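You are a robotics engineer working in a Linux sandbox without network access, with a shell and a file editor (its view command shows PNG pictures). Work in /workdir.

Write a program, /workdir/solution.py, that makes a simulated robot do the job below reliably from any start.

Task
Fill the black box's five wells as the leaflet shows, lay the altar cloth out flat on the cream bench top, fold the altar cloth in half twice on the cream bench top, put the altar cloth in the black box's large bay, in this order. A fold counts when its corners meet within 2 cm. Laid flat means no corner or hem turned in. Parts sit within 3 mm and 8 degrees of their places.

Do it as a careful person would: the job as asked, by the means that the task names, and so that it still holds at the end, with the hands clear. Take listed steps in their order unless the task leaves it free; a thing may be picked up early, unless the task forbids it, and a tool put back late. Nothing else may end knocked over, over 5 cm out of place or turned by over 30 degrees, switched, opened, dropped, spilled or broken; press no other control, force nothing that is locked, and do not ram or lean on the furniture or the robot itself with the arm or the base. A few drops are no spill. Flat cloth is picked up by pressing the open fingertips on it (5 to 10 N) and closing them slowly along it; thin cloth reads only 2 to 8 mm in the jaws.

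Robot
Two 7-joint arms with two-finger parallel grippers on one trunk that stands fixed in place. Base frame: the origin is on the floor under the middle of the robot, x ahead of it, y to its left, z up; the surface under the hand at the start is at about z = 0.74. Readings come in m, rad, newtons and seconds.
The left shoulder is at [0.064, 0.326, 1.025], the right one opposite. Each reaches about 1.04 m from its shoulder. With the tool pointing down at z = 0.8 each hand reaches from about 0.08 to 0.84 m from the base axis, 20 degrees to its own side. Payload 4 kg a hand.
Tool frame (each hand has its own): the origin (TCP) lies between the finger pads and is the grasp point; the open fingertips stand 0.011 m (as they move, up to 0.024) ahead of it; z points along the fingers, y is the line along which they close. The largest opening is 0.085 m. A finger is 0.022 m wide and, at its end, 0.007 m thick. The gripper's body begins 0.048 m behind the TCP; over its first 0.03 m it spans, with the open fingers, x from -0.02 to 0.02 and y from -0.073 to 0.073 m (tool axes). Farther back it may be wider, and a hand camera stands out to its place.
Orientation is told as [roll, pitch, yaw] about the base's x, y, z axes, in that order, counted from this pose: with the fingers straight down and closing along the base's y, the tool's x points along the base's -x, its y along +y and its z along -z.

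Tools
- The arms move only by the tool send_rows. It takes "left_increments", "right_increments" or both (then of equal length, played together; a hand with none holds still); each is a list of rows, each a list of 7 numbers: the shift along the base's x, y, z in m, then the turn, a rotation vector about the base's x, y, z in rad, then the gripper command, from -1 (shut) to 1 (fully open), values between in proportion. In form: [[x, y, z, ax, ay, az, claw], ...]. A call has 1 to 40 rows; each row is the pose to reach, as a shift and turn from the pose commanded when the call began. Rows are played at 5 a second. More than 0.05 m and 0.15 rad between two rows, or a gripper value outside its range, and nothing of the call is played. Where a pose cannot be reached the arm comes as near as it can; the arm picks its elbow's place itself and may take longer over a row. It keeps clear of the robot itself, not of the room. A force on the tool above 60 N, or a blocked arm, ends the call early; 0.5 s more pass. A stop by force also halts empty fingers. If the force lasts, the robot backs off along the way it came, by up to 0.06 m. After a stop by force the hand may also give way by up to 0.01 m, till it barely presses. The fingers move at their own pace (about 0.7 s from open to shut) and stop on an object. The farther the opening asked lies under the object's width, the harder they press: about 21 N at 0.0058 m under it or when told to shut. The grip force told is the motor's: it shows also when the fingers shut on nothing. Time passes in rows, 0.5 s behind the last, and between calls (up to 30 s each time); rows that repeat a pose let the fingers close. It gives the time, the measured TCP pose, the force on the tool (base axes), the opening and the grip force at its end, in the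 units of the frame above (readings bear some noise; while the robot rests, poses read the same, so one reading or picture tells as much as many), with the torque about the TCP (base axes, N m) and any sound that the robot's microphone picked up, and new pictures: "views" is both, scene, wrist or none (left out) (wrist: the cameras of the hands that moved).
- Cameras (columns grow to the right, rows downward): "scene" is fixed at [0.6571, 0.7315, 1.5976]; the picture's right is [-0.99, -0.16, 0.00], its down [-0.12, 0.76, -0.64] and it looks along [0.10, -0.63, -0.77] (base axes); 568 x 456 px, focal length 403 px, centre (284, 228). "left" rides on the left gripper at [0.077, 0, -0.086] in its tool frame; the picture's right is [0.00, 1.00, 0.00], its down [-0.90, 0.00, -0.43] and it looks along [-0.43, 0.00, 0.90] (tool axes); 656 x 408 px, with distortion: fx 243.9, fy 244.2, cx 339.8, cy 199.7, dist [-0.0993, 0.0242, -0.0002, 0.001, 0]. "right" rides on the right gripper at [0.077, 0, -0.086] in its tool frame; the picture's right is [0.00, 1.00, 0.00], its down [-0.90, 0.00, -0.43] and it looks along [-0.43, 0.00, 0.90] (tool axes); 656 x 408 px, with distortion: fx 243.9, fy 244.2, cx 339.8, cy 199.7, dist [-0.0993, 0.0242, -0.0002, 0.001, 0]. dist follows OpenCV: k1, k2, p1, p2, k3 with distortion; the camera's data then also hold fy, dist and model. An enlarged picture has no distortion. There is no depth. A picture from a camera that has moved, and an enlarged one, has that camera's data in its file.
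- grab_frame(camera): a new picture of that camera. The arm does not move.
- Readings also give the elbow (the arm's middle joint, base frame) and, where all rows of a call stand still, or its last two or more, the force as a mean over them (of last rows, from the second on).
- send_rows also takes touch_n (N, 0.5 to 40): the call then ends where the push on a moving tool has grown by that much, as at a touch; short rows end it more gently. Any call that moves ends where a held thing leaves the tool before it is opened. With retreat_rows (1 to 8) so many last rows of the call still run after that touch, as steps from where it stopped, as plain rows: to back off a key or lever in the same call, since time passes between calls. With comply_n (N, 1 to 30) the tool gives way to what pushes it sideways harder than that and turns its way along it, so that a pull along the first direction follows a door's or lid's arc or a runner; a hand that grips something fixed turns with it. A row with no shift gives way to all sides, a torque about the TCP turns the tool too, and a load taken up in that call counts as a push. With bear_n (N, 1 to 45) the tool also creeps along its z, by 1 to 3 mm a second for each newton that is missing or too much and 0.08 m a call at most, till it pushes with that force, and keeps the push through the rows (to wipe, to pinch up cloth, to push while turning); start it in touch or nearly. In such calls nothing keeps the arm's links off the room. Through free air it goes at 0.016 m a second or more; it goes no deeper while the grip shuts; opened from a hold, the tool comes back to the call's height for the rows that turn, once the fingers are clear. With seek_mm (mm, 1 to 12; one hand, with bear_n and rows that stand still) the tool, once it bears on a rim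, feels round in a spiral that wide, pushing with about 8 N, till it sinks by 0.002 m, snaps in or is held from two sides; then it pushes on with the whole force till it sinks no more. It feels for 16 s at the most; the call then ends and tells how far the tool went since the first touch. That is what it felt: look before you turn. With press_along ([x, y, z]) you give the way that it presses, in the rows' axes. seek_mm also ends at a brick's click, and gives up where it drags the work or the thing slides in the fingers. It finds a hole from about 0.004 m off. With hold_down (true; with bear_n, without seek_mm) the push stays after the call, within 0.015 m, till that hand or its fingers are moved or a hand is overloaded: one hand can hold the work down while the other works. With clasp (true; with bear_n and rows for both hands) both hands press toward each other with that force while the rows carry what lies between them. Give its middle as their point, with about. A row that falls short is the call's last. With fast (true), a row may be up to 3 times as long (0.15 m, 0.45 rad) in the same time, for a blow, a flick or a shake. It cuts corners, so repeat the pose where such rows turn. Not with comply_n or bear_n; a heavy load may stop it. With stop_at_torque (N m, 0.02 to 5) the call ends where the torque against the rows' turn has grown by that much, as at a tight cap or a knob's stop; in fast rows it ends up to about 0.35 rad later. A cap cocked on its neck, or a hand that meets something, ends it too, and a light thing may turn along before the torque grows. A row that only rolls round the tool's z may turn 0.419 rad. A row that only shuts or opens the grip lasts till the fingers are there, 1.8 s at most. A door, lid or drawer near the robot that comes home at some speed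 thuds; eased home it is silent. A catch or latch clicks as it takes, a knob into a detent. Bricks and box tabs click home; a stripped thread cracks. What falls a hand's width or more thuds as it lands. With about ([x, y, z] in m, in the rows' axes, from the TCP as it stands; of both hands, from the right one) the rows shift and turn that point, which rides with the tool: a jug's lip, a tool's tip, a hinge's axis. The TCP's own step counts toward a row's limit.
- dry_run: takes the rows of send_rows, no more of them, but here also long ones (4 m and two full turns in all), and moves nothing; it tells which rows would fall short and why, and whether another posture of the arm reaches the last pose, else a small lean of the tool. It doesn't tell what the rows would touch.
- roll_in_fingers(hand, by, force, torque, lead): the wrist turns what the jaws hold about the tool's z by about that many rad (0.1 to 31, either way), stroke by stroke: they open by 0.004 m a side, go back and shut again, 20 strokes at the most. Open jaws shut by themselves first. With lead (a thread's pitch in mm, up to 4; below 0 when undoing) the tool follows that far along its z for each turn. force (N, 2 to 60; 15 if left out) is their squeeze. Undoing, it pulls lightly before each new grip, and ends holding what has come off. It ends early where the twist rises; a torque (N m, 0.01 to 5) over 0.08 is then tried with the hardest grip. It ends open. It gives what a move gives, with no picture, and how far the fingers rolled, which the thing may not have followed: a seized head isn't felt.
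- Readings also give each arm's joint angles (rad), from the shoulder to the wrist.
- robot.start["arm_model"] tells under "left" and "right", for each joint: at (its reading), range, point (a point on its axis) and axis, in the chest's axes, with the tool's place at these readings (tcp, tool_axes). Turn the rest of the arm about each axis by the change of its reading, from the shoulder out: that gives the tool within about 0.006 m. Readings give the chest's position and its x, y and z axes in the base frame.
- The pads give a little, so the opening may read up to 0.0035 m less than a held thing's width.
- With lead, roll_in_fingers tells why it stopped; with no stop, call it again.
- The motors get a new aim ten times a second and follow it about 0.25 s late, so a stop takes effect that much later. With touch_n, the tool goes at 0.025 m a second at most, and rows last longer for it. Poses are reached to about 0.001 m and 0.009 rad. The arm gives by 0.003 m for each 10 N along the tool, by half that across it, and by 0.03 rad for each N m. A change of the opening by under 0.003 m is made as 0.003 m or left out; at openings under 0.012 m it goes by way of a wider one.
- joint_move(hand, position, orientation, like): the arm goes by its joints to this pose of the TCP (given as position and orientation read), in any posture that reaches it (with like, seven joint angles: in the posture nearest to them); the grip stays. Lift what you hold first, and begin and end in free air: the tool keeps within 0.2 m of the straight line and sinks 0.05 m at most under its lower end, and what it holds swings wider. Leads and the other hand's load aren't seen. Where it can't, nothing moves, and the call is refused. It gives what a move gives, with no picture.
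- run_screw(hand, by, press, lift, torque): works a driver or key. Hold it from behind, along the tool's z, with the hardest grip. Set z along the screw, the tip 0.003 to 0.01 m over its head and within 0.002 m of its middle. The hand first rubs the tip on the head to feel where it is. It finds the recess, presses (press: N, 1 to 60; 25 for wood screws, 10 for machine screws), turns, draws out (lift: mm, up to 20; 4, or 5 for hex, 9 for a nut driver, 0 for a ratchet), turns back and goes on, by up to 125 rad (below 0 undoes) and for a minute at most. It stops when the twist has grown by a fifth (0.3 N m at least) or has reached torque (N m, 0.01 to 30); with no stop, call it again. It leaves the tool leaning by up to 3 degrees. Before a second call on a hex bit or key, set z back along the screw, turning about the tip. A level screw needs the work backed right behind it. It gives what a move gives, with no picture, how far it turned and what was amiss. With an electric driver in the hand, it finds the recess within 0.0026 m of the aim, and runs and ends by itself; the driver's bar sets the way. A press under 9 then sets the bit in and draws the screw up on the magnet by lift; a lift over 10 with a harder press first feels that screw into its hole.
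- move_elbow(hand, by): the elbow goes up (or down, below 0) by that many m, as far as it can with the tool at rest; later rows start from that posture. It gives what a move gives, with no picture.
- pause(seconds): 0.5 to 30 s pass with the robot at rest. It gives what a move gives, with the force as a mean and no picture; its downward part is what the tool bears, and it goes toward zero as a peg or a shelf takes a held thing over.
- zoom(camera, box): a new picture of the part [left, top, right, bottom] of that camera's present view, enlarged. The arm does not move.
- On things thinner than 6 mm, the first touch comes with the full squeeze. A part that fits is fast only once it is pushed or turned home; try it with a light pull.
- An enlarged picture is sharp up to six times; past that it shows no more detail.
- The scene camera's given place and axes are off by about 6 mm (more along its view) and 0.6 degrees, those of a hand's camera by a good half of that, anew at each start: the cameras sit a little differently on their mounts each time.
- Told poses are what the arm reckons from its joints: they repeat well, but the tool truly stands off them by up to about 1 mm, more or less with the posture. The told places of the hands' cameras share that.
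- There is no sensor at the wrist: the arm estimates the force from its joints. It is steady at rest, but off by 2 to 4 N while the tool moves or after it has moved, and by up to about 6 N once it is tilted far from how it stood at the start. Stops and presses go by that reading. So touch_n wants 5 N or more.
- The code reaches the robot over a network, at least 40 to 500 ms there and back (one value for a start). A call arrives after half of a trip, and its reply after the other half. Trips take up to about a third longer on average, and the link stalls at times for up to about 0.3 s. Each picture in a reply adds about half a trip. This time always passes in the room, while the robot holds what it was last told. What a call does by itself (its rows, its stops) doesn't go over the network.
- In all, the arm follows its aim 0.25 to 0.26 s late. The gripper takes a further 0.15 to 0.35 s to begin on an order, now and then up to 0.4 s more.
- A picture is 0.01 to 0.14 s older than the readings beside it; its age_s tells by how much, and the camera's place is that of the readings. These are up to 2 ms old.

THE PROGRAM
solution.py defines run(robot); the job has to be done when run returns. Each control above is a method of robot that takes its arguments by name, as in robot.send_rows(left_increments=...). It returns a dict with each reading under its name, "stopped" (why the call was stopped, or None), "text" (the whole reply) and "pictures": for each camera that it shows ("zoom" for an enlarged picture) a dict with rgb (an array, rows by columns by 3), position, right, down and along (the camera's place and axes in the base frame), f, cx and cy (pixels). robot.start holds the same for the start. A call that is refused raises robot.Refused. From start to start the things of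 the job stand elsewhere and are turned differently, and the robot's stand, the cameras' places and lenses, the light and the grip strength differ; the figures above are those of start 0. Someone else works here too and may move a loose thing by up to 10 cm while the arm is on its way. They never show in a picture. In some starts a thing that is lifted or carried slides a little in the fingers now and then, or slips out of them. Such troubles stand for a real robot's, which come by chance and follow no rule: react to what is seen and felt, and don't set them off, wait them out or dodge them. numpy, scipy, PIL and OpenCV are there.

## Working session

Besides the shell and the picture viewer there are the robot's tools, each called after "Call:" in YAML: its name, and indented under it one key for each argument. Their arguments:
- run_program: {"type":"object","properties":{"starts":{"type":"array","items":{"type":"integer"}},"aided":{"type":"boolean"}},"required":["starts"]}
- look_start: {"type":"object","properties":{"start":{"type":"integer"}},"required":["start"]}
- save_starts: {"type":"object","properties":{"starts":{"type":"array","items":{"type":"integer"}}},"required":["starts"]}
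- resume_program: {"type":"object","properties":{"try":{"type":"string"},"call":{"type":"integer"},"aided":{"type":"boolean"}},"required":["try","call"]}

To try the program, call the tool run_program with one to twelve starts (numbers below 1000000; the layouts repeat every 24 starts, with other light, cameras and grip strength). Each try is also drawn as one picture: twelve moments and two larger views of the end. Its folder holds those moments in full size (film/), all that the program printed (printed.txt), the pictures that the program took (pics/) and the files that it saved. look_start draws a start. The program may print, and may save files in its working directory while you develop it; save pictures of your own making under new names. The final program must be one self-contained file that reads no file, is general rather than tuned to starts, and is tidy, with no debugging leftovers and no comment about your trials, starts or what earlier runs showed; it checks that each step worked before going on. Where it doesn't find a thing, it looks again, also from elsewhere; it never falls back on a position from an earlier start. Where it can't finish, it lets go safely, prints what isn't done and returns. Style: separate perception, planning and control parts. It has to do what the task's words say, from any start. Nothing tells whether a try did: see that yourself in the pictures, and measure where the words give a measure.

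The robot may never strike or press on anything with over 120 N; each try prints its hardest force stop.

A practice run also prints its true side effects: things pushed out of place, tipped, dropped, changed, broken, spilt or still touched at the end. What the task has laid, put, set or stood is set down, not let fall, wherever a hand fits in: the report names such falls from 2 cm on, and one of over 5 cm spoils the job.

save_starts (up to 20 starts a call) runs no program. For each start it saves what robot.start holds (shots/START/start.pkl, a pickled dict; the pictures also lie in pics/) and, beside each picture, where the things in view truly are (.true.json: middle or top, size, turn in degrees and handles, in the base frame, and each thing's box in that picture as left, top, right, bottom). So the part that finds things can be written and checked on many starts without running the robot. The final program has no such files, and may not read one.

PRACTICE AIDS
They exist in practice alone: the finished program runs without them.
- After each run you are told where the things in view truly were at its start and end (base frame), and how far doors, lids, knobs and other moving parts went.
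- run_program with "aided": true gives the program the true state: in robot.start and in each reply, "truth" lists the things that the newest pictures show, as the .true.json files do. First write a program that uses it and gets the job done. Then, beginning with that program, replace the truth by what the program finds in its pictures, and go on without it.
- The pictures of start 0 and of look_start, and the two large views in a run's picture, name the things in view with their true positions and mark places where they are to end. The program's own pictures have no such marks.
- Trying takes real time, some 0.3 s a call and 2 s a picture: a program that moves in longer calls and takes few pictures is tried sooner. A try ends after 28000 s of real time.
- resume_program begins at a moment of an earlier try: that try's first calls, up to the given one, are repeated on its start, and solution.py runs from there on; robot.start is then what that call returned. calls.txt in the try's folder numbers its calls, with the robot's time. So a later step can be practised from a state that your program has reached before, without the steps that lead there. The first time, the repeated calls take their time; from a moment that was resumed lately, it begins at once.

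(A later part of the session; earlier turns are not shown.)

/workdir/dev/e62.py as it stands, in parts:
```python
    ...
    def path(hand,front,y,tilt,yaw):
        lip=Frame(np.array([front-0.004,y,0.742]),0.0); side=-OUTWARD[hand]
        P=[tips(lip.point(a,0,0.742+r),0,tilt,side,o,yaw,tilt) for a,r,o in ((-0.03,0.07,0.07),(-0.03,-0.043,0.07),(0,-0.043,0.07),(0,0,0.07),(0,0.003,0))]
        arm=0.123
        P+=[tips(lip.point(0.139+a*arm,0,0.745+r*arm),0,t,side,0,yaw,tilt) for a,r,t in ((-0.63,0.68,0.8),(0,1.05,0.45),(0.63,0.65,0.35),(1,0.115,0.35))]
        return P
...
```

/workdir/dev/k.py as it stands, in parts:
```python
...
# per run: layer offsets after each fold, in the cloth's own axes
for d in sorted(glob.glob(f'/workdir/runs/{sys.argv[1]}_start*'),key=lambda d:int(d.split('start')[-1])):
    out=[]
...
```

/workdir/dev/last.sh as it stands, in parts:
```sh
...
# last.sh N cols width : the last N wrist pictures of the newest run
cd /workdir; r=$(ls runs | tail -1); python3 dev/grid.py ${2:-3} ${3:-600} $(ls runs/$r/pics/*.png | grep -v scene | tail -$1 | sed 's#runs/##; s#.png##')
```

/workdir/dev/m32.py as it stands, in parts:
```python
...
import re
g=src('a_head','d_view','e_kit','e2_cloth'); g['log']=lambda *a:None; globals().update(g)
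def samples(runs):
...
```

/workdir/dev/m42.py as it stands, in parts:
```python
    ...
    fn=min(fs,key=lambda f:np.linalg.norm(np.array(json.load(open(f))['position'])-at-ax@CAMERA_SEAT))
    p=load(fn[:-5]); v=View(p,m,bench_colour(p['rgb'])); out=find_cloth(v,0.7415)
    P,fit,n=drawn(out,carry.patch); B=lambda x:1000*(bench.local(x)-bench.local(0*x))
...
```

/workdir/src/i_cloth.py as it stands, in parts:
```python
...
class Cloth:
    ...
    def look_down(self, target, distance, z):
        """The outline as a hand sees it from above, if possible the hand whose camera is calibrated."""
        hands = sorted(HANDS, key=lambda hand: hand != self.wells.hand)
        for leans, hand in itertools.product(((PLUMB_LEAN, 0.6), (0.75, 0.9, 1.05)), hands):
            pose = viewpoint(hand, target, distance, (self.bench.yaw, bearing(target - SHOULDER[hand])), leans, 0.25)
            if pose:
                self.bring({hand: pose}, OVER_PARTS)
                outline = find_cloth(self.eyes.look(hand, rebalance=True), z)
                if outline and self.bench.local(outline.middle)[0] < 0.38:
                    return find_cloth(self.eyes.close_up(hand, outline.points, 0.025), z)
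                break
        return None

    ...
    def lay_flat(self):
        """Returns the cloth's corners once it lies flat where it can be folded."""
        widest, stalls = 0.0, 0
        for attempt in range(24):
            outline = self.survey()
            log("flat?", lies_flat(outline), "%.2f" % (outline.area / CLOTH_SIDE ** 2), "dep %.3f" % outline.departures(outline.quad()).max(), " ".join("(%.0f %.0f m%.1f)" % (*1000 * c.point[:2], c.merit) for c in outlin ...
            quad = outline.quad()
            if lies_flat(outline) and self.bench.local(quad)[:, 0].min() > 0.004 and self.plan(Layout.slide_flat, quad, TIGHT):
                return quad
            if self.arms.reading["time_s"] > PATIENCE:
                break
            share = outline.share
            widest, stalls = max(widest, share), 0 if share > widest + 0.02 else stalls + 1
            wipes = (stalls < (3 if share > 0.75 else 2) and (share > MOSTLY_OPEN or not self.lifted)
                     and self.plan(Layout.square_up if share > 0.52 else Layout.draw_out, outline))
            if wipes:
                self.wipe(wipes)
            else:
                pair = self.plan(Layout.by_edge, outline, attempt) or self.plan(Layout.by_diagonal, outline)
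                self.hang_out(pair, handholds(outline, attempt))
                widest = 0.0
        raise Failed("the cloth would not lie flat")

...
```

Call:
run_program:
  starts: [100,101,103,105,107,108,109,112,113,116,117,119]

```text
start 100: the program ran to its end; ended at 394 s after 183 calls; force stops 0; side effects: none; picture: runs/116_start100/film.png
truly, at the start (base frame, m): altar kit box middle [0.754, -0.323, 0.757], turned -93.0 degrees; votive candle middle [0.581, -0.311, 0.769], turned -86.0 degrees; moon oil bottle middle [0.592, -0.182, 0.779], turned -70.0 degrees; rose salt jar middle [0.673, -0.526, 0.771], turned -83.0 degrees; jade point middle [0.59, -0.255, 0.776], turned -79.0 degrees; incense tube middle [0.59, -0.41, 0.772], turned -97.0 degrees; altar cloth middle [0.727, 0.349, 0.761], its own corners [[0.628, 0.423, 0.742], [0.646, 0.276, 0.741], [0.698, 0.228, 0.741], [0.849, 0.38, 0.741]], 33% lying open; cream bench top top [0.9, 0.05, 0.74], turned -180.0 degrees; black box's large bay top [0.756, -0.297, 0.744], turned 177.0 degrees
truly, at the end (base frame, m): altar kit box middle [0.753, -0.322, 0.757], turned -93.0 degrees; votive candle middle [0.828, -0.431, 0.781], turned -106.0 degrees; moon oil bottle middle [0.786, -0.429, 0.791], turned -60.0 degrees; rose salt jar middle [0.745, -0.426, 0.783], turned -83.0 degrees; jade point middle [0.705, -0.424, 0.788], turned -63.0 degrees; incense tube middle [0.665, -0.421, 0.784], turned -98.0 degrees; altar cloth middle [0.753, -0.291, 0.748], its own corners [[0.683, -0.366, 0.746], [0.684, -0.37, 0.747], [0.679, -0.363, 0.752], [0.686, -0.369, 0.745]], 26% lying open; cream bench top top [0.9, 0.05, 0.74], turned -180.0 degrees; black box's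 large bay top [0.755, -0.296, 0.744], turned 177.0 degrees
The job is done.

start 101: the program ran to its end; ended at 357 s after 166 calls; force stops 0; side effects: none; picture: runs/116_start101/film.png
truly, at the start (base frame, m): altar kit box middle [0.763, -0.372, 0.757], turned -102.0 degrees; votive candle middle [0.594, -0.269, 0.769], turned -68.0 degrees; moon oil bottle middle [0.598, -0.163, 0.779], turned -111.0 degrees; rose salt jar middle [0.58, -0.491, 0.771], turned -81.0 degrees; jade point middle [0.66, -0.162, 0.776], turned -80.0 degrees; incense tube middle [0.575, -0.41, 0.772], turned -79.0 degrees; altar cloth middle [0.727, 0.349, 0.761], its own corners [[0.628, 0.423, 0.742], [0.646, 0.275, 0.741], [0.698, 0.228, 0.741], [0.849, 0.38, 0.741]], 33% lying open; cream bench top top [0.9, 0.05, 0.74], turned 180.0 degrees; black box's large bay top [0.768, -0.347, 0.744], turned 168.0 degrees
truly, at the end (base frame, m): altar kit box middle [0.762, -0.368, 0.757], turned -102.0 degrees; votive candle middle [0.82, -0.486, 0.781], turned -68.0 degrees; moon oil bottle middle [0.779, -0.478, 0.791], turned -111.0 degrees; rose salt jar middle [0.739, -0.469, 0.783], turned -81.0 degrees; jade point middle [0.698, -0.461, 0.788], turned -71.0 degrees; incense tube middle [0.66, -0.453, 0.784], turned -79.0 degrees; altar cloth middle [0.764, -0.346, 0.748], its own corners [[0.679, -0.404, 0.747], [0.68, -0.407, 0.747], [0.683, -0.399, 0.753], [0.676, -0.405, 0.745]], 27% lying open; cream bench top top [0.9, 0.05, 0.74], turned 180.0 degrees; black box's large bay top [0.768, -0.342, 0.744], turned 168.0 degrees
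The job is done.

start 103: the program ran to its end; ended at 359 s after 168 calls; force stops 0; side effects: none; picture: runs/116_start103/film.png
truly, at the start (base frame, m): altar kit box middle [0.762, -0.365, 0.757], turned -92.0 degrees; votive candle middle [0.607, -0.236, 0.769], turned -114.0 degrees; moon oil bottle middle [0.603, -0.174, 0.779], turned -65.0 degrees; rose salt jar middle [0.603, -0.451, 0.771], turned -118.0 degrees; jade point middle [0.657, -0.18, 0.776], turned -36.0 degrees; incense tube middle [0.592, -0.318, 0.772], turned -56.0 degrees; altar cloth middle [0.727, 0.349, 0.761], its own corners [[0.628, 0.423, 0.742], [0.646, 0.276, 0.741], [0.698, 0.228, 0.741], [0.849, 0.38, 0.741]], 33% lying open; cream bench top top [0.9, 0.05, 0.74], turned -180.0 degrees; black box's large bay top [0.762, -0.339, 0.744], turned 178.0 degrees
truly, at the end (base frame, m): altar kit box middle [0.762, -0.361, 0.757], turned -92.0 degrees; votive candle middle [0.839, -0.468, 0.781], turned -152.0 degrees; moon oil bottle middle [0.798, -0.467, 0.791], turned -65.0 degrees; rose salt jar middle [0.757, -0.466, 0.783], turned -118.0 degrees; jade point middle [0.716, -0.465, 0.788], turned -62.0 degrees; incense tube middle [0.677, -0.463, 0.784], turned -57.0 degrees; altar cloth middle [0.76, -0.333, 0.748], its own corners [[0.696, -0.413, 0.746], [0.694, -0.415, 0.747], [0.69, -0.407, 0.751], [0.699, -0.415, 0.745]], 27% lying open; cream bench top top [0.9, 0.05, 0.74], turned -180.0 degrees; black box's large bay top [0.762, -0.335, 0.744], turned 178.0 degrees
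The job is done.

start 105: the program ran to its end; ended at 336 s after 178 calls; force stops 0; side effects: none; picture: runs/116_start105/film.png
truly, at the start (base frame, m): altar kit box middle [0.701, -0.363, 0.757], turned -89.0 degrees; votive candle middle [0.539, -0.362, 0.769], turned -97.0 degrees; moon oil bottle middle [0.569, -0.167, 0.779], turned -83.0 degrees; rose salt jar middle [0.67, -0.577, 0.771], turned -113.0 degrees; jade point middle [0.536, -0.31, 0.776], turned -61.0 degrees; incense tube middle [0.542, -0.476, 0.772], turned -73.0 degrees; altar cloth middle [0.677, 0.299, 0.761], its own corners [[0.578, 0.373, 0.742], [0.596, 0.225, 0.741], [0.648, 0.178, 0.741], [0.799, 0.33, 0.741]], 33% lying open; cream bench top top [0.85, 0.0, 0.74], turned 180.0 degrees; black box's large bay top [0.701, -0.337, 0.744], turned -179.0 degrees
truly, at the end (base frame, m): altar kit box middle [0.701, -0.361, 0.757], turned -89.0 degrees; votive candle middle [0.783, -0.465, 0.781], turned -81.0 degrees; moon oil bottle middle [0.742, -0.465, 0.791], turned -83.0 degrees; rose salt jar middle [0.701, -0.465, 0.783], turned -113.0 degrees; jade point middle [0.66, -0.466, 0.788], turned -59.0 degrees; incense tube middle [0.621, -0.466, 0.784], turned -73.0 degrees; altar cloth middle [0.699, -0.331, 0.748], its own corners [[0.635, -0.413, 0.746], [0.639, -0.414, 0.747], [0.632, -0.408, 0.751], [0.636, -0.413, 0.745]], 27% lying open; cream bench top top [0.85, 0.0, 0.74], turned 180.0 degrees; black box's large bay top [0.701, -0.335, 0.744], turned -179.0 degrees
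The job is done.

start 107: the program ran to its end; ended at 352 s after 175 calls; force stops 0; side effects: none; picture: runs/116_start107/film.png
truly, at the start (base frame, m): altar kit box middle [0.762, -0.319, 0.757], turned -83.0 degrees; votive candle middle [0.548, -0.337, 0.769], turned -104.0 degrees; moon oil bottle middle [0.566, -0.14, 0.779], turned -123.0 degrees; rose salt jar middle [0.679, -0.601, 0.771], turned -96.0 degrees; jade point middle [0.598, -0.425, 0.776], turned -93.0 degrees; incense tube middle [0.544, -0.468, 0.772], turned -76.0 degrees; altar cloth middle [0.677, 0.299, 0.761], its own corners [[0.578, 0.373, 0.742], [0.596, 0.225, 0.741], [0.648, 0.178, 0.741], [0.799, 0.33, 0.741]], 33% lying open; cream bench top top [0.85, 0.0, 0.74], turned 180.0 degrees; black box's large bay top [0.76, -0.293, 0.744], turned -173.0 degrees
truly, at the end (base frame, m): altar kit box middle [0.762, -0.32, 0.757], turned -83.0 degrees; votive candle middle [0.854, -0.415, 0.781], turned -103.0 degrees; moon oil bottle middle [0.813, -0.42, 0.791], turned -123.0 degrees; rose salt jar middle [0.772, -0.425, 0.783], turned -95.0 degrees; jade point middle [0.731, -0.429, 0.788], turned -53.0 degrees; incense tube middle [0.692, -0.434, 0.784], turned -76.0 degrees; altar cloth middle [0.761, -0.292, 0.748], its own corners [[0.701, -0.377, 0.747], [0.702, -0.38, 0.748], [0.699, -0.376, 0.753], [0.702, -0.376, 0.745]], 27% lying open; cream bench top top [0.85, 0.0, 0.74], turned 180.0 degrees; black box's large bay top [0.758, -0.294, 0.744], turned -173.0 degrees
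The job is done.

start 108: the program ran to its end; ended at 341 s after 171 calls; force stops 0; side effects: none; picture: runs/116_start108/film.png
truly, at the start (base frame, m): altar kit box middle [0.708, -0.308, 0.757], turned -96.0 degrees; votive candle middle [0.548, -0.38, 0.769], turned -100.0 degrees; moon oil bottle middle [0.54, -0.161, 0.779], turned -94.0 degrees; rose salt jar middle [0.545, -0.505, 0.771], turned -97.0 degrees; jade point middle [0.548, -0.328, 0.776], turned -66.0 degrees; incense tube middle [0.619, -0.515, 0.772], turned -119.0 degrees; altar cloth middle [0.677, 0.299, 0.761], its own corners [[0.578, 0.373, 0.742], [0.596, 0.225, 0.741], [0.648, 0.178, 0.741], [0.799, 0.33, 0.741]], 33% lying open; cream bench top top [0.85, 0.0, 0.74], turned 180.0 degrees; black box's large bay top [0.711, -0.282, 0.744], turned 174.0 degrees
truly, at the end (base frame, m): altar kit box middle [0.708, -0.305, 0.757], turned -96.0 degrees; votive candle middle [0.777, -0.418, 0.781], turned -150.0 degrees; moon oil bottle middle [0.736, -0.414, 0.791], turned -94.0 degrees; rose salt jar middle [0.695, -0.409, 0.783], turned -98.0 degrees; jade point middle [0.654, -0.405, 0.788], turned -66.0 degrees; incense tube middle [0.615, -0.401, 0.784], turned -120.0 degrees; altar cloth middle [0.709, -0.278, 0.748], its own corners [[0.633, -0.346, 0.747], [0.635, -0.352, 0.747], [0.634, -0.347, 0.753], [0.633, -0.346, 0.745]], 26% lying open; cream bench top top [0.85, 0.0, 0.74], turned 180.0 degrees; black box's large bay top [0.711, -0.28, 0.744], turned 174.0 degrees
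The job is done.

start 109: the program ran to its end; ended at 402 s after 181 calls; force stops 0; side effects: none; picture: runs/116_start109/film.png
truly, at the start (base frame, m): altar kit box middle [0.752, -0.389, 0.757], turned -93.0 degrees; votive candle middle [0.594, -0.416, 0.769], turned -94.0 degrees; moon oil bottle middle [0.585, -0.331, 0.779], turned -83.0 degrees; rose salt jar middle [0.548, -0.54, 0.771], turned -105.0 degrees; jade point middle [0.651, -0.203, 0.776], turned -63.0 degrees; incense tube middle [0.542, -0.44, 0.772], turned -104.0 degrees; altar cloth middle [0.677, 0.299, 0.761], its own corners [[0.578, 0.373, 0.742], [0.596, 0.225, 0.741], [0.648, 0.178, 0.741], [0.799, 0.33, 0.741]], 33% lying open; cream bench top top [0.85, 0.0, 0.74], turned 180.0 degrees; black box's large bay top [0.753, -0.363, 0.744], turned 177.0 degrees
truly, at the end (base frame, m): altar kit box middle [0.752, -0.389, 0.757], turned -93.0 degrees; votive candle middle [0.828, -0.499, 0.781], turned -109.0 degrees; moon oil bottle middle [0.787, -0.496, 0.791], turned -83.0 degrees; rose salt jar middle [0.745, -0.494, 0.783], turned -104.0 degrees; jade point middle [0.705, -0.492, 0.788], turned -62.0 degrees; incense tube middle [0.665, -0.491, 0.784], turned -104.0 degrees; altar cloth middle [0.75, -0.362, 0.748], its own corners [[0.683, -0.44, 0.747], [0.683, -0.442, 0.748], [0.683, -0.435, 0.753], [0.684, -0.441, 0.745]], 26% lying open; cream bench top top [0.85, 0.0, 0.74], turned 180.0 degrees; black box's large bay top [0.753, -0.363, 0.744], turned 177.0 degrees
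The job is done.

start 112: the program ran to its end; ended at 424 s after 217 calls; force stops 0; side effects: none; picture: runs/116_start112/film.png
truly, at the start (base frame, m): altar kit box middle [0.387, -0.71, 0.757], turned -116.0 degrees; votive candle middle [0.175, -0.656, 0.769], turned -153.0 degrees; moon oil bottle middle [0.322, -0.527, 0.779], turned -107.0 degrees; rose salt jar middle [0.191, -0.828, 0.771], turned -146.0 degrees; jade point middle [0.23, -0.593, 0.776], turned -116.0 degrees; incense tube middle [0.154, -0.755, 0.772], turned -102.0 degrees; altar cloth middle [0.761, -0.267, 0.761], its own corners [[0.743, -0.145, 0.742], [0.652, -0.262, 0.741], [0.655, -0.333, 0.741], [0.869, -0.331, 0.741]], 33% lying open; cream bench top top [0.672, -0.601, 0.74], turned 135.0 degrees; black box's large bay top [0.399, -0.687, 0.744], turned 154.0 degrees
truly, at the end (base frame, m): altar kit box middle [0.394, -0.713, 0.757], turned -116.0 degrees; votive candle middle [0.422, -0.843, 0.781], turned -150.0 degrees; moon oil bottle middle [0.384, -0.825, 0.791], turned 114.0 degrees; rose salt jar middle [0.346, -0.808, 0.783], turned -146.0 degrees; jade point middle [0.31, -0.79, 0.788], turned -146.0 degrees; incense tube middle [0.275, -0.773, 0.784], turned -103.0 degrees; altar cloth middle [0.406, -0.687, 0.748], its own corners [[0.311, -0.724, 0.747], [0.311, -0.732, 0.747], [0.312, -0.724, 0.75], [0.31, -0.727, 0.745]], 27% lying open; cream bench top top [0.672, -0.601, 0.74], turned 135.0 degrees; black box's large bay top [0.405, -0.69, 0.744], turned 154.0 degrees
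The job is done.

start 113: the program ran to its end; ended at 381 s after 168 calls; force stops 0; side effects: none; picture: runs/116_start113/film.png
truly, at the start (base frame, m): altar kit box middle [0.752, -0.328, 0.757], turned -90.0 degrees; votive candle middle [0.605, -0.308, 0.769], turned -76.0 degrees; moon oil bottle middle [0.596, -0.243, 0.779], turned -86.0 degrees; rose salt jar middle [0.722, -0.507, 0.771], turned -51.0 degrees; jade point middle [0.658, -0.16, 0.776], turned -95.0 degrees; incense tube middle [0.607, -0.438, 0.772], turned -78.0 degrees; altar cloth middle [0.727, 0.349, 0.761], its own corners [[0.628, 0.423, 0.742], [0.646, 0.275, 0.741], [0.698, 0.228, 0.741], [0.849, 0.38, 0.741]], 33% lying open; cream bench top top [0.9, 0.05, 0.74], turned 180.0 degrees; black box's large bay top [0.752, -0.302, 0.744], turned 180.0 degrees
truly, at the end (base frame, m): altar kit box middle [0.752, -0.327, 0.757], turned -90.0 degrees; votive candle middle [0.833, -0.432, 0.781], turned -106.0 degrees; moon oil bottle middle [0.791, -0.432, 0.791], turned -86.0 degrees; rose salt jar middle [0.75, -0.432, 0.783], turned -51.0 degrees; jade point middle [0.709, -0.432, 0.788], turned -60.0 degrees; incense tube middle [0.67, -0.432, 0.784], turned -78.0 degrees; altar cloth middle [0.745, -0.303, 0.748], its own corners [[0.672, -0.378, 0.747], [0.682, -0.383, 0.747], [0.68, -0.372, 0.752], [0.671, -0.38, 0.745]], 27% lying open; cream bench top top [0.9, 0.05, 0.74], turned 180.0 degrees; black box's large bay top [0.752, -0.301, 0.744], turned 180.0 degrees
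The job is done.

start 116: the program ran to its end; ended at 362 s after 173 calls; force stops 0; side effects: none; picture: runs/116_start116/film.png
truly, at the start (base frame, m): altar kit box middle [0.765, -0.293, 0.757], turned -91.0 degrees; votive candle middle [0.615, -0.321, 0.769], turned -114.0 degrees; moon oil bottle middle [0.582, -0.135, 0.779], turned -119.0 degrees; rose salt jar middle [0.604, -0.476, 0.771], turned -101.0 degrees; jade point middle [0.593, -0.264, 0.776], turned -79.0 degrees; incense tube middle [0.589, -0.385, 0.772], turned -108.0 degrees; altar cloth middle [0.727, 0.349, 0.761], its own corners [[0.628, 0.423, 0.742], [0.646, 0.275, 0.741], [0.698, 0.228, 0.741], [0.849, 0.38, 0.741]], 33% lying open; cream bench top top [0.9, 0.05, 0.74], turned 180.0 degrees; black box's large bay top [0.765, -0.267, 0.744], turned 179.0 degrees
truly, at the end (base frame, m): altar kit box middle [0.766, -0.291, 0.757], turned -91.0 degrees; votive candle middle [0.845, -0.397, 0.781], turned -175.0 degrees; moon oil bottle middle [0.803, -0.397, 0.791], turned -119.0 degrees; rose salt jar middle [0.762, -0.395, 0.783], turned -101.0 degrees; jade point middle [0.721, -0.395, 0.788], turned -61.0 degrees; incense tube middle [0.682, -0.393, 0.784], turned -103.0 degrees; altar cloth middle [0.765, -0.268, 0.747], its own corners [[0.695, -0.345, 0.747], [0.694, -0.346, 0.748], [0.697, -0.336, 0.752], [0.694, -0.346, 0.745]], 26% lying open; cream bench top top [0.9, 0.05, 0.74], turned 180.0 degrees; black box's large bay top [0.767, -0.265, 0.744], turned 179.0 degrees
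The job is done.

start 117: the program ran to its end; ended at 416 s after 182 calls; force stops 0; side effects: none; picture: runs/116_start117/film.png
truly, at the start (base frame, m): altar kit box middle [0.765, -0.282, 0.757], turned -92.0 degrees; votive candle middle [0.607, -0.344, 0.769], turned -88.0 degrees; moon oil bottle middle [0.574, -0.158, 0.779], turned -84.0 degrees; rose salt jar middle [0.713, -0.532, 0.771], turned -72.0 degrees; jade point middle [0.581, -0.259, 0.776], turned -80.0 degrees; incense tube middle [0.616, -0.422, 0.772], turned -89.0 degrees; altar cloth middle [0.727, 0.349, 0.761], its own corners [[0.628, 0.423, 0.742], [0.646, 0.275, 0.741], [0.698, 0.228, 0.741], [0.849, 0.38, 0.741]], 33% lying open; cream bench top top [0.9, 0.05, 0.74], turned 180.0 degrees; black box's large bay top [0.766, -0.256, 0.744], turned 178.0 degrees
truly, at the end (base frame, m): altar kit box middle [0.766, -0.282, 0.757], turned -92.0 degrees; votive candle middle [0.844, -0.39, 0.781], turned -88.0 degrees; moon oil bottle middle [0.802, -0.388, 0.791], turned -83.0 degrees; rose salt jar middle [0.76, -0.387, 0.783], turned -72.0 degrees; jade point middle [0.72, -0.385, 0.788], turned -62.0 degrees; incense tube middle [0.681, -0.384, 0.784], turned -89.0 degrees; altar cloth middle [0.76, -0.257, 0.748], its own corners [[0.691, -0.339, 0.747], [0.693, -0.33, 0.748], [0.69, -0.326, 0.753], [0.694, -0.339, 0.745]], 27% lying open; cream bench top top [0.9, 0.05, 0.74], turned 180.0 degrees; black box's large bay top [0.767, -0.256, 0.744], turned 178.0 degrees
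The job is done.

start 119: the program ran to its end; ended at 355 s after 178 calls; force stops 0; side effects: none; picture: runs/116_start119/film.png
truly, at the start (base frame, m): altar kit box middle [0.749, -0.297, 0.757], turned -95.0 degrees; votive candle middle [0.575, -0.327, 0.769], turned -93.0 degrees; moon oil bottle middle [0.652, -0.113, 0.779], turned -79.0 degrees; rose salt jar middle [0.708, -0.51, 0.771], turned -103.0 degrees; jade point middle [0.595, -0.278, 0.776], turned -70.0 degrees; incense tube middle [0.572, -0.376, 0.772], turned -98.0 degrees; altar cloth middle [0.727, 0.349, 0.761], its own corners [[0.628, 0.423, 0.742], [0.646, 0.275, 0.741], [0.698, 0.228, 0.741], [0.849, 0.38, 0.741]], 33% lying open; cream bench top top [0.9, 0.05, 0.74], turned 180.0 degrees; black box's large bay top [0.751, -0.271, 0.744], turned 175.0 degrees
truly, at the end (base frame, m): altar kit box middle [0.747, -0.294, 0.757], turned -96.0 degrees; votive candle middle [0.817, -0.406, 0.781], turned 177.0 degrees; moon oil bottle middle [0.775, -0.402, 0.791], turned -80.0 degrees; rose salt jar middle [0.734, -0.397, 0.783], turned -104.0 degrees; jade point middle [0.693, -0.393, 0.788], turned -66.0 degrees; incense tube middle [0.655, -0.389, 0.784], turned -98.0 degrees; altar cloth middle [0.742, -0.27, 0.748], its own corners [[0.658, -0.337, 0.749], [0.676, -0.343, 0.748], [0.671, -0.334, 0.752], [0.657, -0.339, 0.745]], 27% lying open; cream bench top top [0.9, 0.05, 0.74], turned 180.0 degrees; black box's large bay top [0.75, -0.268, 0.744], turned 174.0 degrees
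The job is done.
```

```bash
cd /workdir && cmp solution.py tmp/final_116.py && ls runs/116_start100 runs/116_start100/film && cat runs/116_start100/printed.txt | head; grep -n "PARTS = " -A8 src/e_kit.py; grep -n "def well_of" -A5 src/*.py
```

```text
runs/116_start100:
calls.txt
film
film.png
pics
printed.txt
solution.py

runs/116_start100/film:
00_0s.png
01_27s.png
02_46s.png
03_73s.png
04_96s.png
05_114s.png
06_144s.png
07_172s.png
08_218s.png
09_277s.png
10_331s.png
11_394s.png
The job is done.
191:PARTS = (
192-    Part("votive candle", 0.032, 0.058, 0.0808,
193-         Look(("red",), ((0.016, 0), (0.016, 0.0575))), mark=(0.0615, 0.064)),
194-    Part("moon oil bottle", 0.026, 0.078, 0.0387,
195-         Look(("blue",), ((0.0125, 0), (0.0125, 0.047), (0.008, 0.062)), bridge=0.01),
196-         (Look(("cap",), ((0.0087, 0.062), (0.0087, 0.078))), Look(("blue",), ((0.012, 0.047), (0.008, 0.06)))),
197-         (0.036, 0.046)),
198-    Part("rose salt jar", 0.030, 0.062, -0.0024,
199-         Look(("pink", "cork"), ((0.0147, 0), (0.0147, 0.048), (0.0128, 0.062))),
src/e_kit.py:140:def well_of(box, part, z=WELL_FLOOR):
src/e_kit.py-141-    return box.point(WELL_ROW, part.well, z)
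src/e_kit.py-142-
src/e_kit.py-143-
src/e_kit.py-144-def ground_at(box, point):
src/e_kit.py-145-    """The height of what a part would rest on there."""
```

View /workdir/runs/116_start119/film.png

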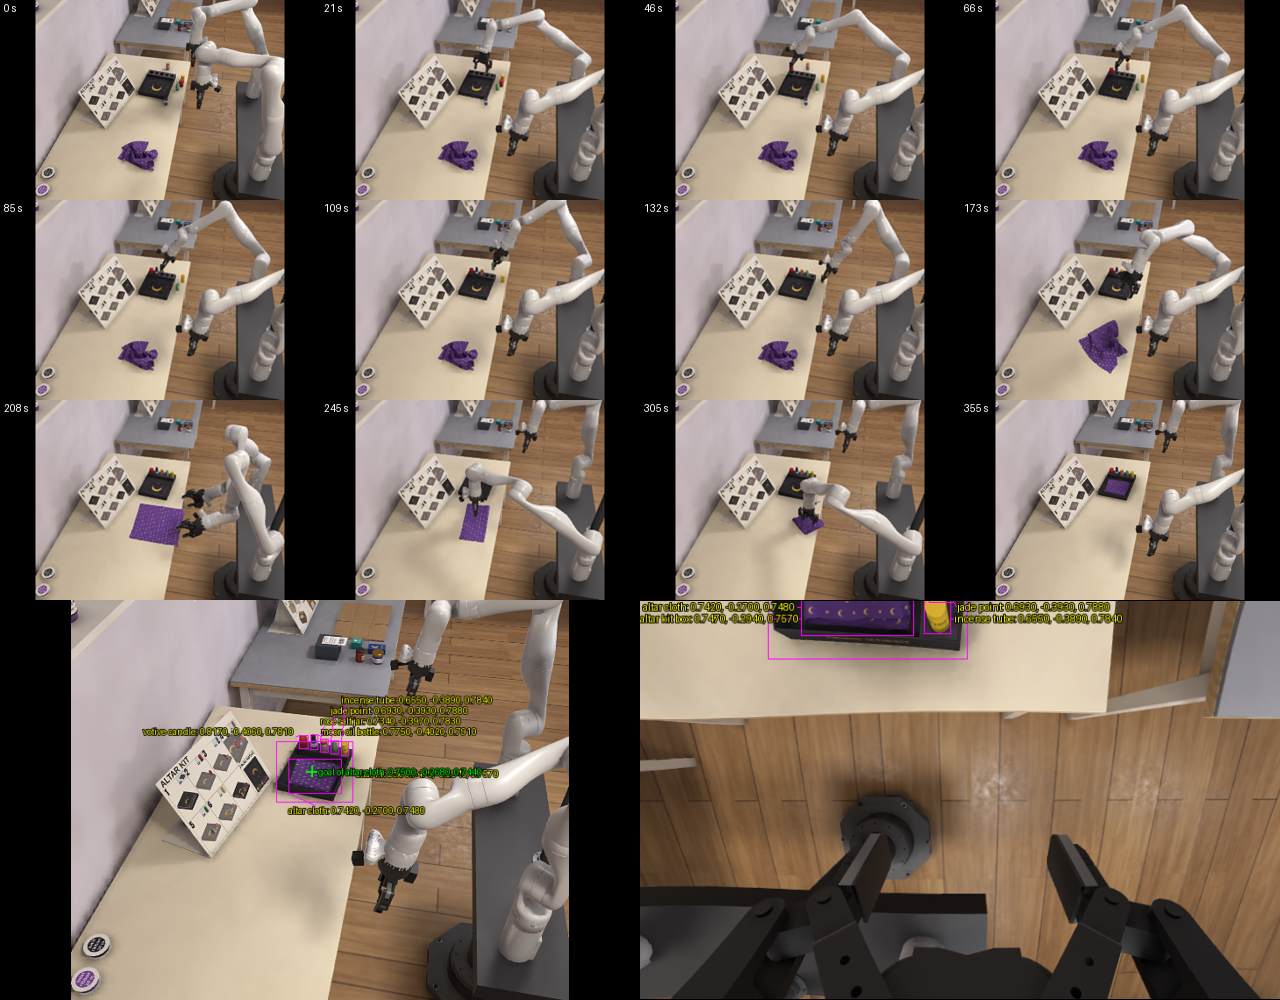

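```bash
cd /workdir && cat > dev/judge.py <<'E'
# rows: start | box x y yaw | five parts x y z | four corners
import numpy as np,sys,itertools
WELLS=[0.0808,0.0387,-0.0024,None,None]
import re
s=open('/workdir/src/e_kit.py').read()
ns={}; exec(open('/workdir/src/a_head.py').read()+open('/workdir/src/d_view.py').read()+s,ns)
for line in open(sys.argv[1]):
    v=np.array(re.findall(r'-?\d+\.?\d*',line),float)
    if not len(v): continue
    st,(bx,by,yaw),P,C=int(v[0]),v[1:4],v[4:19].reshape(5,3),v[19:31].reshape(4,3)
    yaw=np.radians(yaw); box=ns['Frame'](np.array([bx,by,0])-0.026*ns['heading'](yaw),yaw)
    off=[ns['span'](ns['well_of'](box,p),q) for p,q in zip(ns['PARTS'],P)]
    g={(i,j):np.linalg.norm(C[i]-C[j]) for i,j in itertools.combinations(range(4),2)}
    print(st,'wells mm',np.round(np.array(off)*1000,1),'z',P[:,2],'gaps',' '.join('%d%d:%.0f'%(*k,1000*d) for k,d in g.items()),'max %.1f'%(1000*max(g.values())))
E
cat > tmp/r116.txt <<'E'
100 0.753 -0.322 -93  0.828 -0.431 0.781 0.786 -0.429 0.791 0.745 -0.426 0.783 0.705 -0.424 0.788 0.665 -0.421 0.784 [0.683, -0.366, 0.746], [0.684, -0.37, 0.747], [0.679, -0.363, 0.752], [0.686, -0.369, 0.745]
101 0.762 -0.368 -102 0.82 -0.486 0.781 0.779 -0.478 0.791 0.739 -0.469 0.783 0.698 -0.461 0.788 0.66 -0.453 0.784 [0.679, -0.404, 0.747], [0.68, -0.407, 0.747], [0.683, -0.399, 0.753], [0.676, -0.405, 0.745]
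103 0.762 -0.361 -92 0.839 -0.468 0.781 0.798 -0.467 0.791 0.757 -0.466 0.783 0.716 -0.465 0.788 0.677 -0.463 0.784 [0.696, -0.413, 0.746], [0.694, -0.415, 0.747], [0.69, -0.407, 0.751], [0.699, -0.415, 0.745]
105 0.701 -0.361 -89 0.783 -0.465 0.781 0.742 -0.465 0.791 0.701 -0.465 0.783 0.66 -0.466 0.788 0.621 -0.466 0.784 [0.635, -0.413, 0.746], [0.639, -0.414, 0.747], [0.632, -0.408, 0.751], [0.636, -0.413, 0.745]
107 0.762 -0.32 -83 0.854 -0.415 0.781 0.813 -0.42 0.791 0.772 -0.425 0.783 0.731 -0.429 0.788 0.692 -0.434 0.784 [0.701, -0.377, 0.747], [0.702, -0.38, 0.748], [0.699, -0.376, 0.753], [0.702, -0.376, 0.745]
108 0.708 -0.305 -96 0.777 -0.418 0.781 0.736 -0.414 0.791 0.695 -0.409 0.783 0.654 -0.405 0.788 0.615 -0.401 0.784 [0.633, -0.346, 0.747], [0.635, -0.352, 0.747], [0.634, -0.347, 0.753], [0.633, -0.346, 0.745]
109 0.752 -0.389 -93 0.828 -0.499 0.781 0.787 -0.496 0.791 0.745 -0.494 0.783 0.705 -0.492 0.788 0.665 -0.491 0.784 [0.683, -0.44, 0.747], [0.683, -0.442, 0.748], [0.683, -0.435, 0.753], [0.684, -0.441, 0.745]
112 0.394 -0.713 -116 0.422 -0.843 0.781 0.384 -0.825 0.791 0.346 -0.808 0.783 0.31 -0.79 0.788 0.275 -0.773 0.784 [0.311, -0.724, 0.747], [0.311, -0.732, 0.747], [0.312, -0.724, 0.75], [0.31, -0.727, 0.745]
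113 0.752 -0.327 -90 0.833 -0.432 0.781 0.791 -0.432 0.791 0.75 -0.432 0.783 0.709 -0.432 0.788 0.67 -0.432 0.784 [0.672, -0.378, 0.747], [0.682, -0.383, 0.747], [0.68, -0.372, 0.752], [0.671, -0.38, 0.745]
116 0.766 -0.291 -91 0.845 -0.397 0.781 0.803 -0.397 0.791 0.762 -0.395 0.783 0.721 -0.395 0.788 0.682 -0.393 0.784 [0.695, -0.345, 0.747], [0.694, -0.346, 0.748], [0.697, -0.336, 0.752], [0.694, -0.346, 0.745]
117 0.766 -0.282 -92 0.844 -0.39 0.781 0.802 -0.388 0.791 0.76 -0.387 0.783 0.72 -0.385 0.788 0.681 -0.384 0.784 [0.691, -0.339, 0.747], [0.693, -0.33, 0.748], [0.69, -0.326, 0.753], [0.694, -0.339, 0.745]
119 0.747 -0.294 -96 0.817 -0.406 0.781 0.775 -0.402 0.791 0.734 -0.397 0.783 0.693 -0.393 0.788 0.655 -0.389 0.784 [0.658, -0.337, 0.749], [0.676, -0.343, 0.748], [0.671, -0.334, 0.752], [0.657, -0.339, 0.745]
E
python3 dev/judge.py tmp/r116.txt; cat dev/grid.py; ls runs/116_start119/pics | tail -20
```

```text
100 wells mm [0.2 0.2 0.7 0.9 1.6] z [0.781 0.791 0.783 0.788 0.784] gaps 01:4 02:8 03:4 12:10 13:3 23:12 max 11.6
101 wells mm [1.7 1.2 1.7 0.7 0.7] z [0.781 0.791 0.783 0.788 0.784] gaps 01:3 02:9 03:4 12:10 13:5 23:12 max 12.2
103 wells mm [0.8 1.  1.1 1.1 1. ] z [0.781 0.791 0.783 0.788 0.784] gaps 01:3 02:10 03:4 12:10 13:5 23:13 max 13.5
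105 wells mm [0.8 0.6 1.2 0.9 1.5] z [0.781 0.791 0.783 0.788 0.784] gaps 01:4 02:8 03:1 12:10 13:4 23:9 max 10.0
107 wells mm [1.2 0.5 0.6 1.  1. ] z [0.781 0.791 0.783 0.788 0.784] gaps 01:3 02:6 03:2 12:7 13:5 23:9 max 8.5
108 wells mm [0.4 0.7 0.4 0.1 0.2] z [0.781 0.791 0.783 0.788 0.784] gaps 01:6 02:6 03:2 12:8 13:7 23:8 max 8.1
109 wells mm [1.2 1.9 0.9 1.8 1.7] z [0.781 0.791 0.783 0.788 0.784] gaps 01:2 02:8 03:2 12:9 13:3 23:10 max 10.0
112 wells mm [1.4 1.4 1.7 1.9 2.1] z [0.781 0.791 0.783 0.788 0.784] gaps 01:8 02:3 03:4 12:9 13:5 23:6 max 8.6
113 wells mm [0.2 0.3 0.4 0.3 0.4] z [0.781 0.791 0.783 0.788 0.784] gaps 01:11 02:11 03:3 12:12 13:12 23:14 max 13.9
116 wells mm [0.4 0.4 1.  0.3 1.6] z [0.781 0.791 0.783 0.788 0.784] gaps 01:2 02:10 03:2 12:11 13:3 23:13 max 12.6
117 wells mm [0.9 1.  0.2 1.  1. ] z [0.781 0.791 0.783 0.788 0.784] gaps 01:9 02:14 03:4 12:7 13:10 23:16 max 15.8
119 wells mm [1.1 0.7 1.2 0.9 1.2] z [0.781 0.791 0.783 0.788 0.784] gaps 01:19 02:14 03:5 12:11 13:20 23:16 max 19.6
import sys,cv2,glob,numpy as np,os
# grid.py cols width pattern...   (patterns relative to runs/)
cols=int(sys.argv[1]); W=int(sys.argv[2]); fs=[]
for p in sys.argv[3:]: fs+=sorted(glob.glob('/workdir/runs/'+p+'.png'))
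ims=[]
for f in fs:
    im=cv2.imread(f); k=W/im.shape[1]; im=cv2.resize(im,(W,int(im.shape[0]*k)),interpolation=cv2.INTER_AREA if k<1 else cv2.INTER_CUBIC)
    cv2.putText(im,f.split('/')[3].split('start')[-1]+' '+os.path.basename(f)[:-4],(3,14),0,0.45,(0,0,255),1); ims.append(im)
H=max(i.shape[0] for i in ims); out=np.zeros(((len(ims)+cols-1)//cols*H,cols*W,3),np.uint8)
for k,i in enumerate(ims): out[k//cols*H:k//cols*H+i.shape[0],k%cols*W:k%cols*W+W]=i
cv2.imwrite('/workdir/tmp/a.png',out); print(len(fs),out.shape)
170_zoom.json
170_zoom.png
182_right.json
182_right.png
183_zoom.json
183_zoom.png
185_right.json
185_right.png
197_right.json
197_right.png
198_zoom.json
198_zoom.png
204_right.json
204_right.png
210_right.json
210_right.png
211_zoom.json
211_zoom.png
212_right.json
212_right.png
```

```bash
cd /workdir && cat > dev/stages.py <<'E'
# for each try of a run: the close-ups of the flat cloth, the half, the quarter and the bay
import sys,glob,json,cv2,numpy as np,os
ns={}; exec(''.join(open('/workdir/src/%s.py'%n).read() for n in ('a_head','d_view','e_kit','e2_cloth')),ns); ns['log']=lambda *a:None
def load(f,white=None):
    j=json.load(open(f[:-3]+'json')); j['rgb']=cv2.imread(f)[...,::-1].copy(); return j
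rows=[]
for d in sorted(glob.glob(f'/workdir/runs/{sys.argv[1]}_start*'),key=lambda d:int(d.split('start')[-1]))[int(sys.argv[2]):int(sys.argv[3])]:
    seq=[]; white=None
    for f in sorted(glob.glob(d+'/pics/*.png')):
        if 'scene' in f or 'left' in f: continue
        if 'right' in f: last=f; continue
        p=load(f); w=ns['bench_colour'](load(last)['rgb'])
        try: o=ns['find_cloth'](ns['View'](p,np.zeros(6),w))
        except Exception as e: o=None
        if o and o.share>0.2: seq.append((f,o.share,ns['lies_flat'](o),p))
    flat=[s for s in seq if s[2]]; i=seq.index(flat[0]) if flat else 0
    half=next(s for s in seq[i:] if s[1]<0.6); i=[s[0] for s in seq].index(half[0]); q=next(s for s in seq[i:] if s[1]<0.33)
    ims=[]
    for s in (flat[0] if flat else seq[0],half,q,seq[-1]):
        im=cv2.resize(s[3]['rgb'][...,::-1],(400,249),interpolation=cv2.INTER_AREA).copy(); im=(255*(im/255.)**0.75).astype(np.uint8)
        cv2.putText(im,'%s %s %.2f'%(d.split('start')[-1],os.path.basename(s[0])[:3],s[1]),(3,14),0,0.5,(0,0,255),1); ims.append(im)
    rows.append(np.hstack(ims)); print(d[-8:],[round(s[1],2) for s in seq])
cv2.imwrite('/workdir/tmp/%s.png'%sys.argv[4],np.vstack(rows))
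E
python3 dev/stages.py 116 0 6 a; python3 dev/stages.py 116 6 12 b
```

```text
start100 [0.33, 0.65, 0.91, 0.96, 0.93, 0.49, 0.47, 0.26, 0.26, 0.26]
start101 [0.33, 0.63, 0.9, 0.95, 0.93, 0.49, 0.47, 0.25, 0.26, 0.26]
start103 [0.33, 0.63, 0.91, 0.97, 0.94, 0.5, 0.47, 0.26, 0.26, 0.26]
start105 [0.31, 0.67, 0.96, 0.93, 0.5, 0.48, 0.26, 0.26, 0.27]
start107 [0.31, 0.65, 0.97, 0.94, 0.5, 0.48, 0.26, 0.26, 0.27]
start108 [0.33, 0.66, 0.99, 0.97, 0.52, 0.5, 0.27, 0.27, 0.28]
start109 [0.31, 0.65, 0.94, 0.91, 0.49, 0.47, 0.25, 0.25, 0.26]
start112 [0.31, 0.66, 0.85, 0.86, 0.95, 0.93, 0.51, 0.49, 0.26, 0.26, 0.27]
start113 [0.32, 0.63, 0.89, 0.94, 0.91, 0.48, 0.46, 0.25, 0.25, 0.26]
start116 [0.33, 0.66, 0.92, 0.93, 0.92, 0.49, 0.48, 0.26, 0.26, 0.26]
start117 [0.33, 0.64, 0.96, 0.93, 0.5, 0.48, 0.25, 0.25, 0.26]
start119 [0.33, 0.62, 0.95, 0.92, 0.48, 0.46, 0.25, 0.25, 0.27]
```

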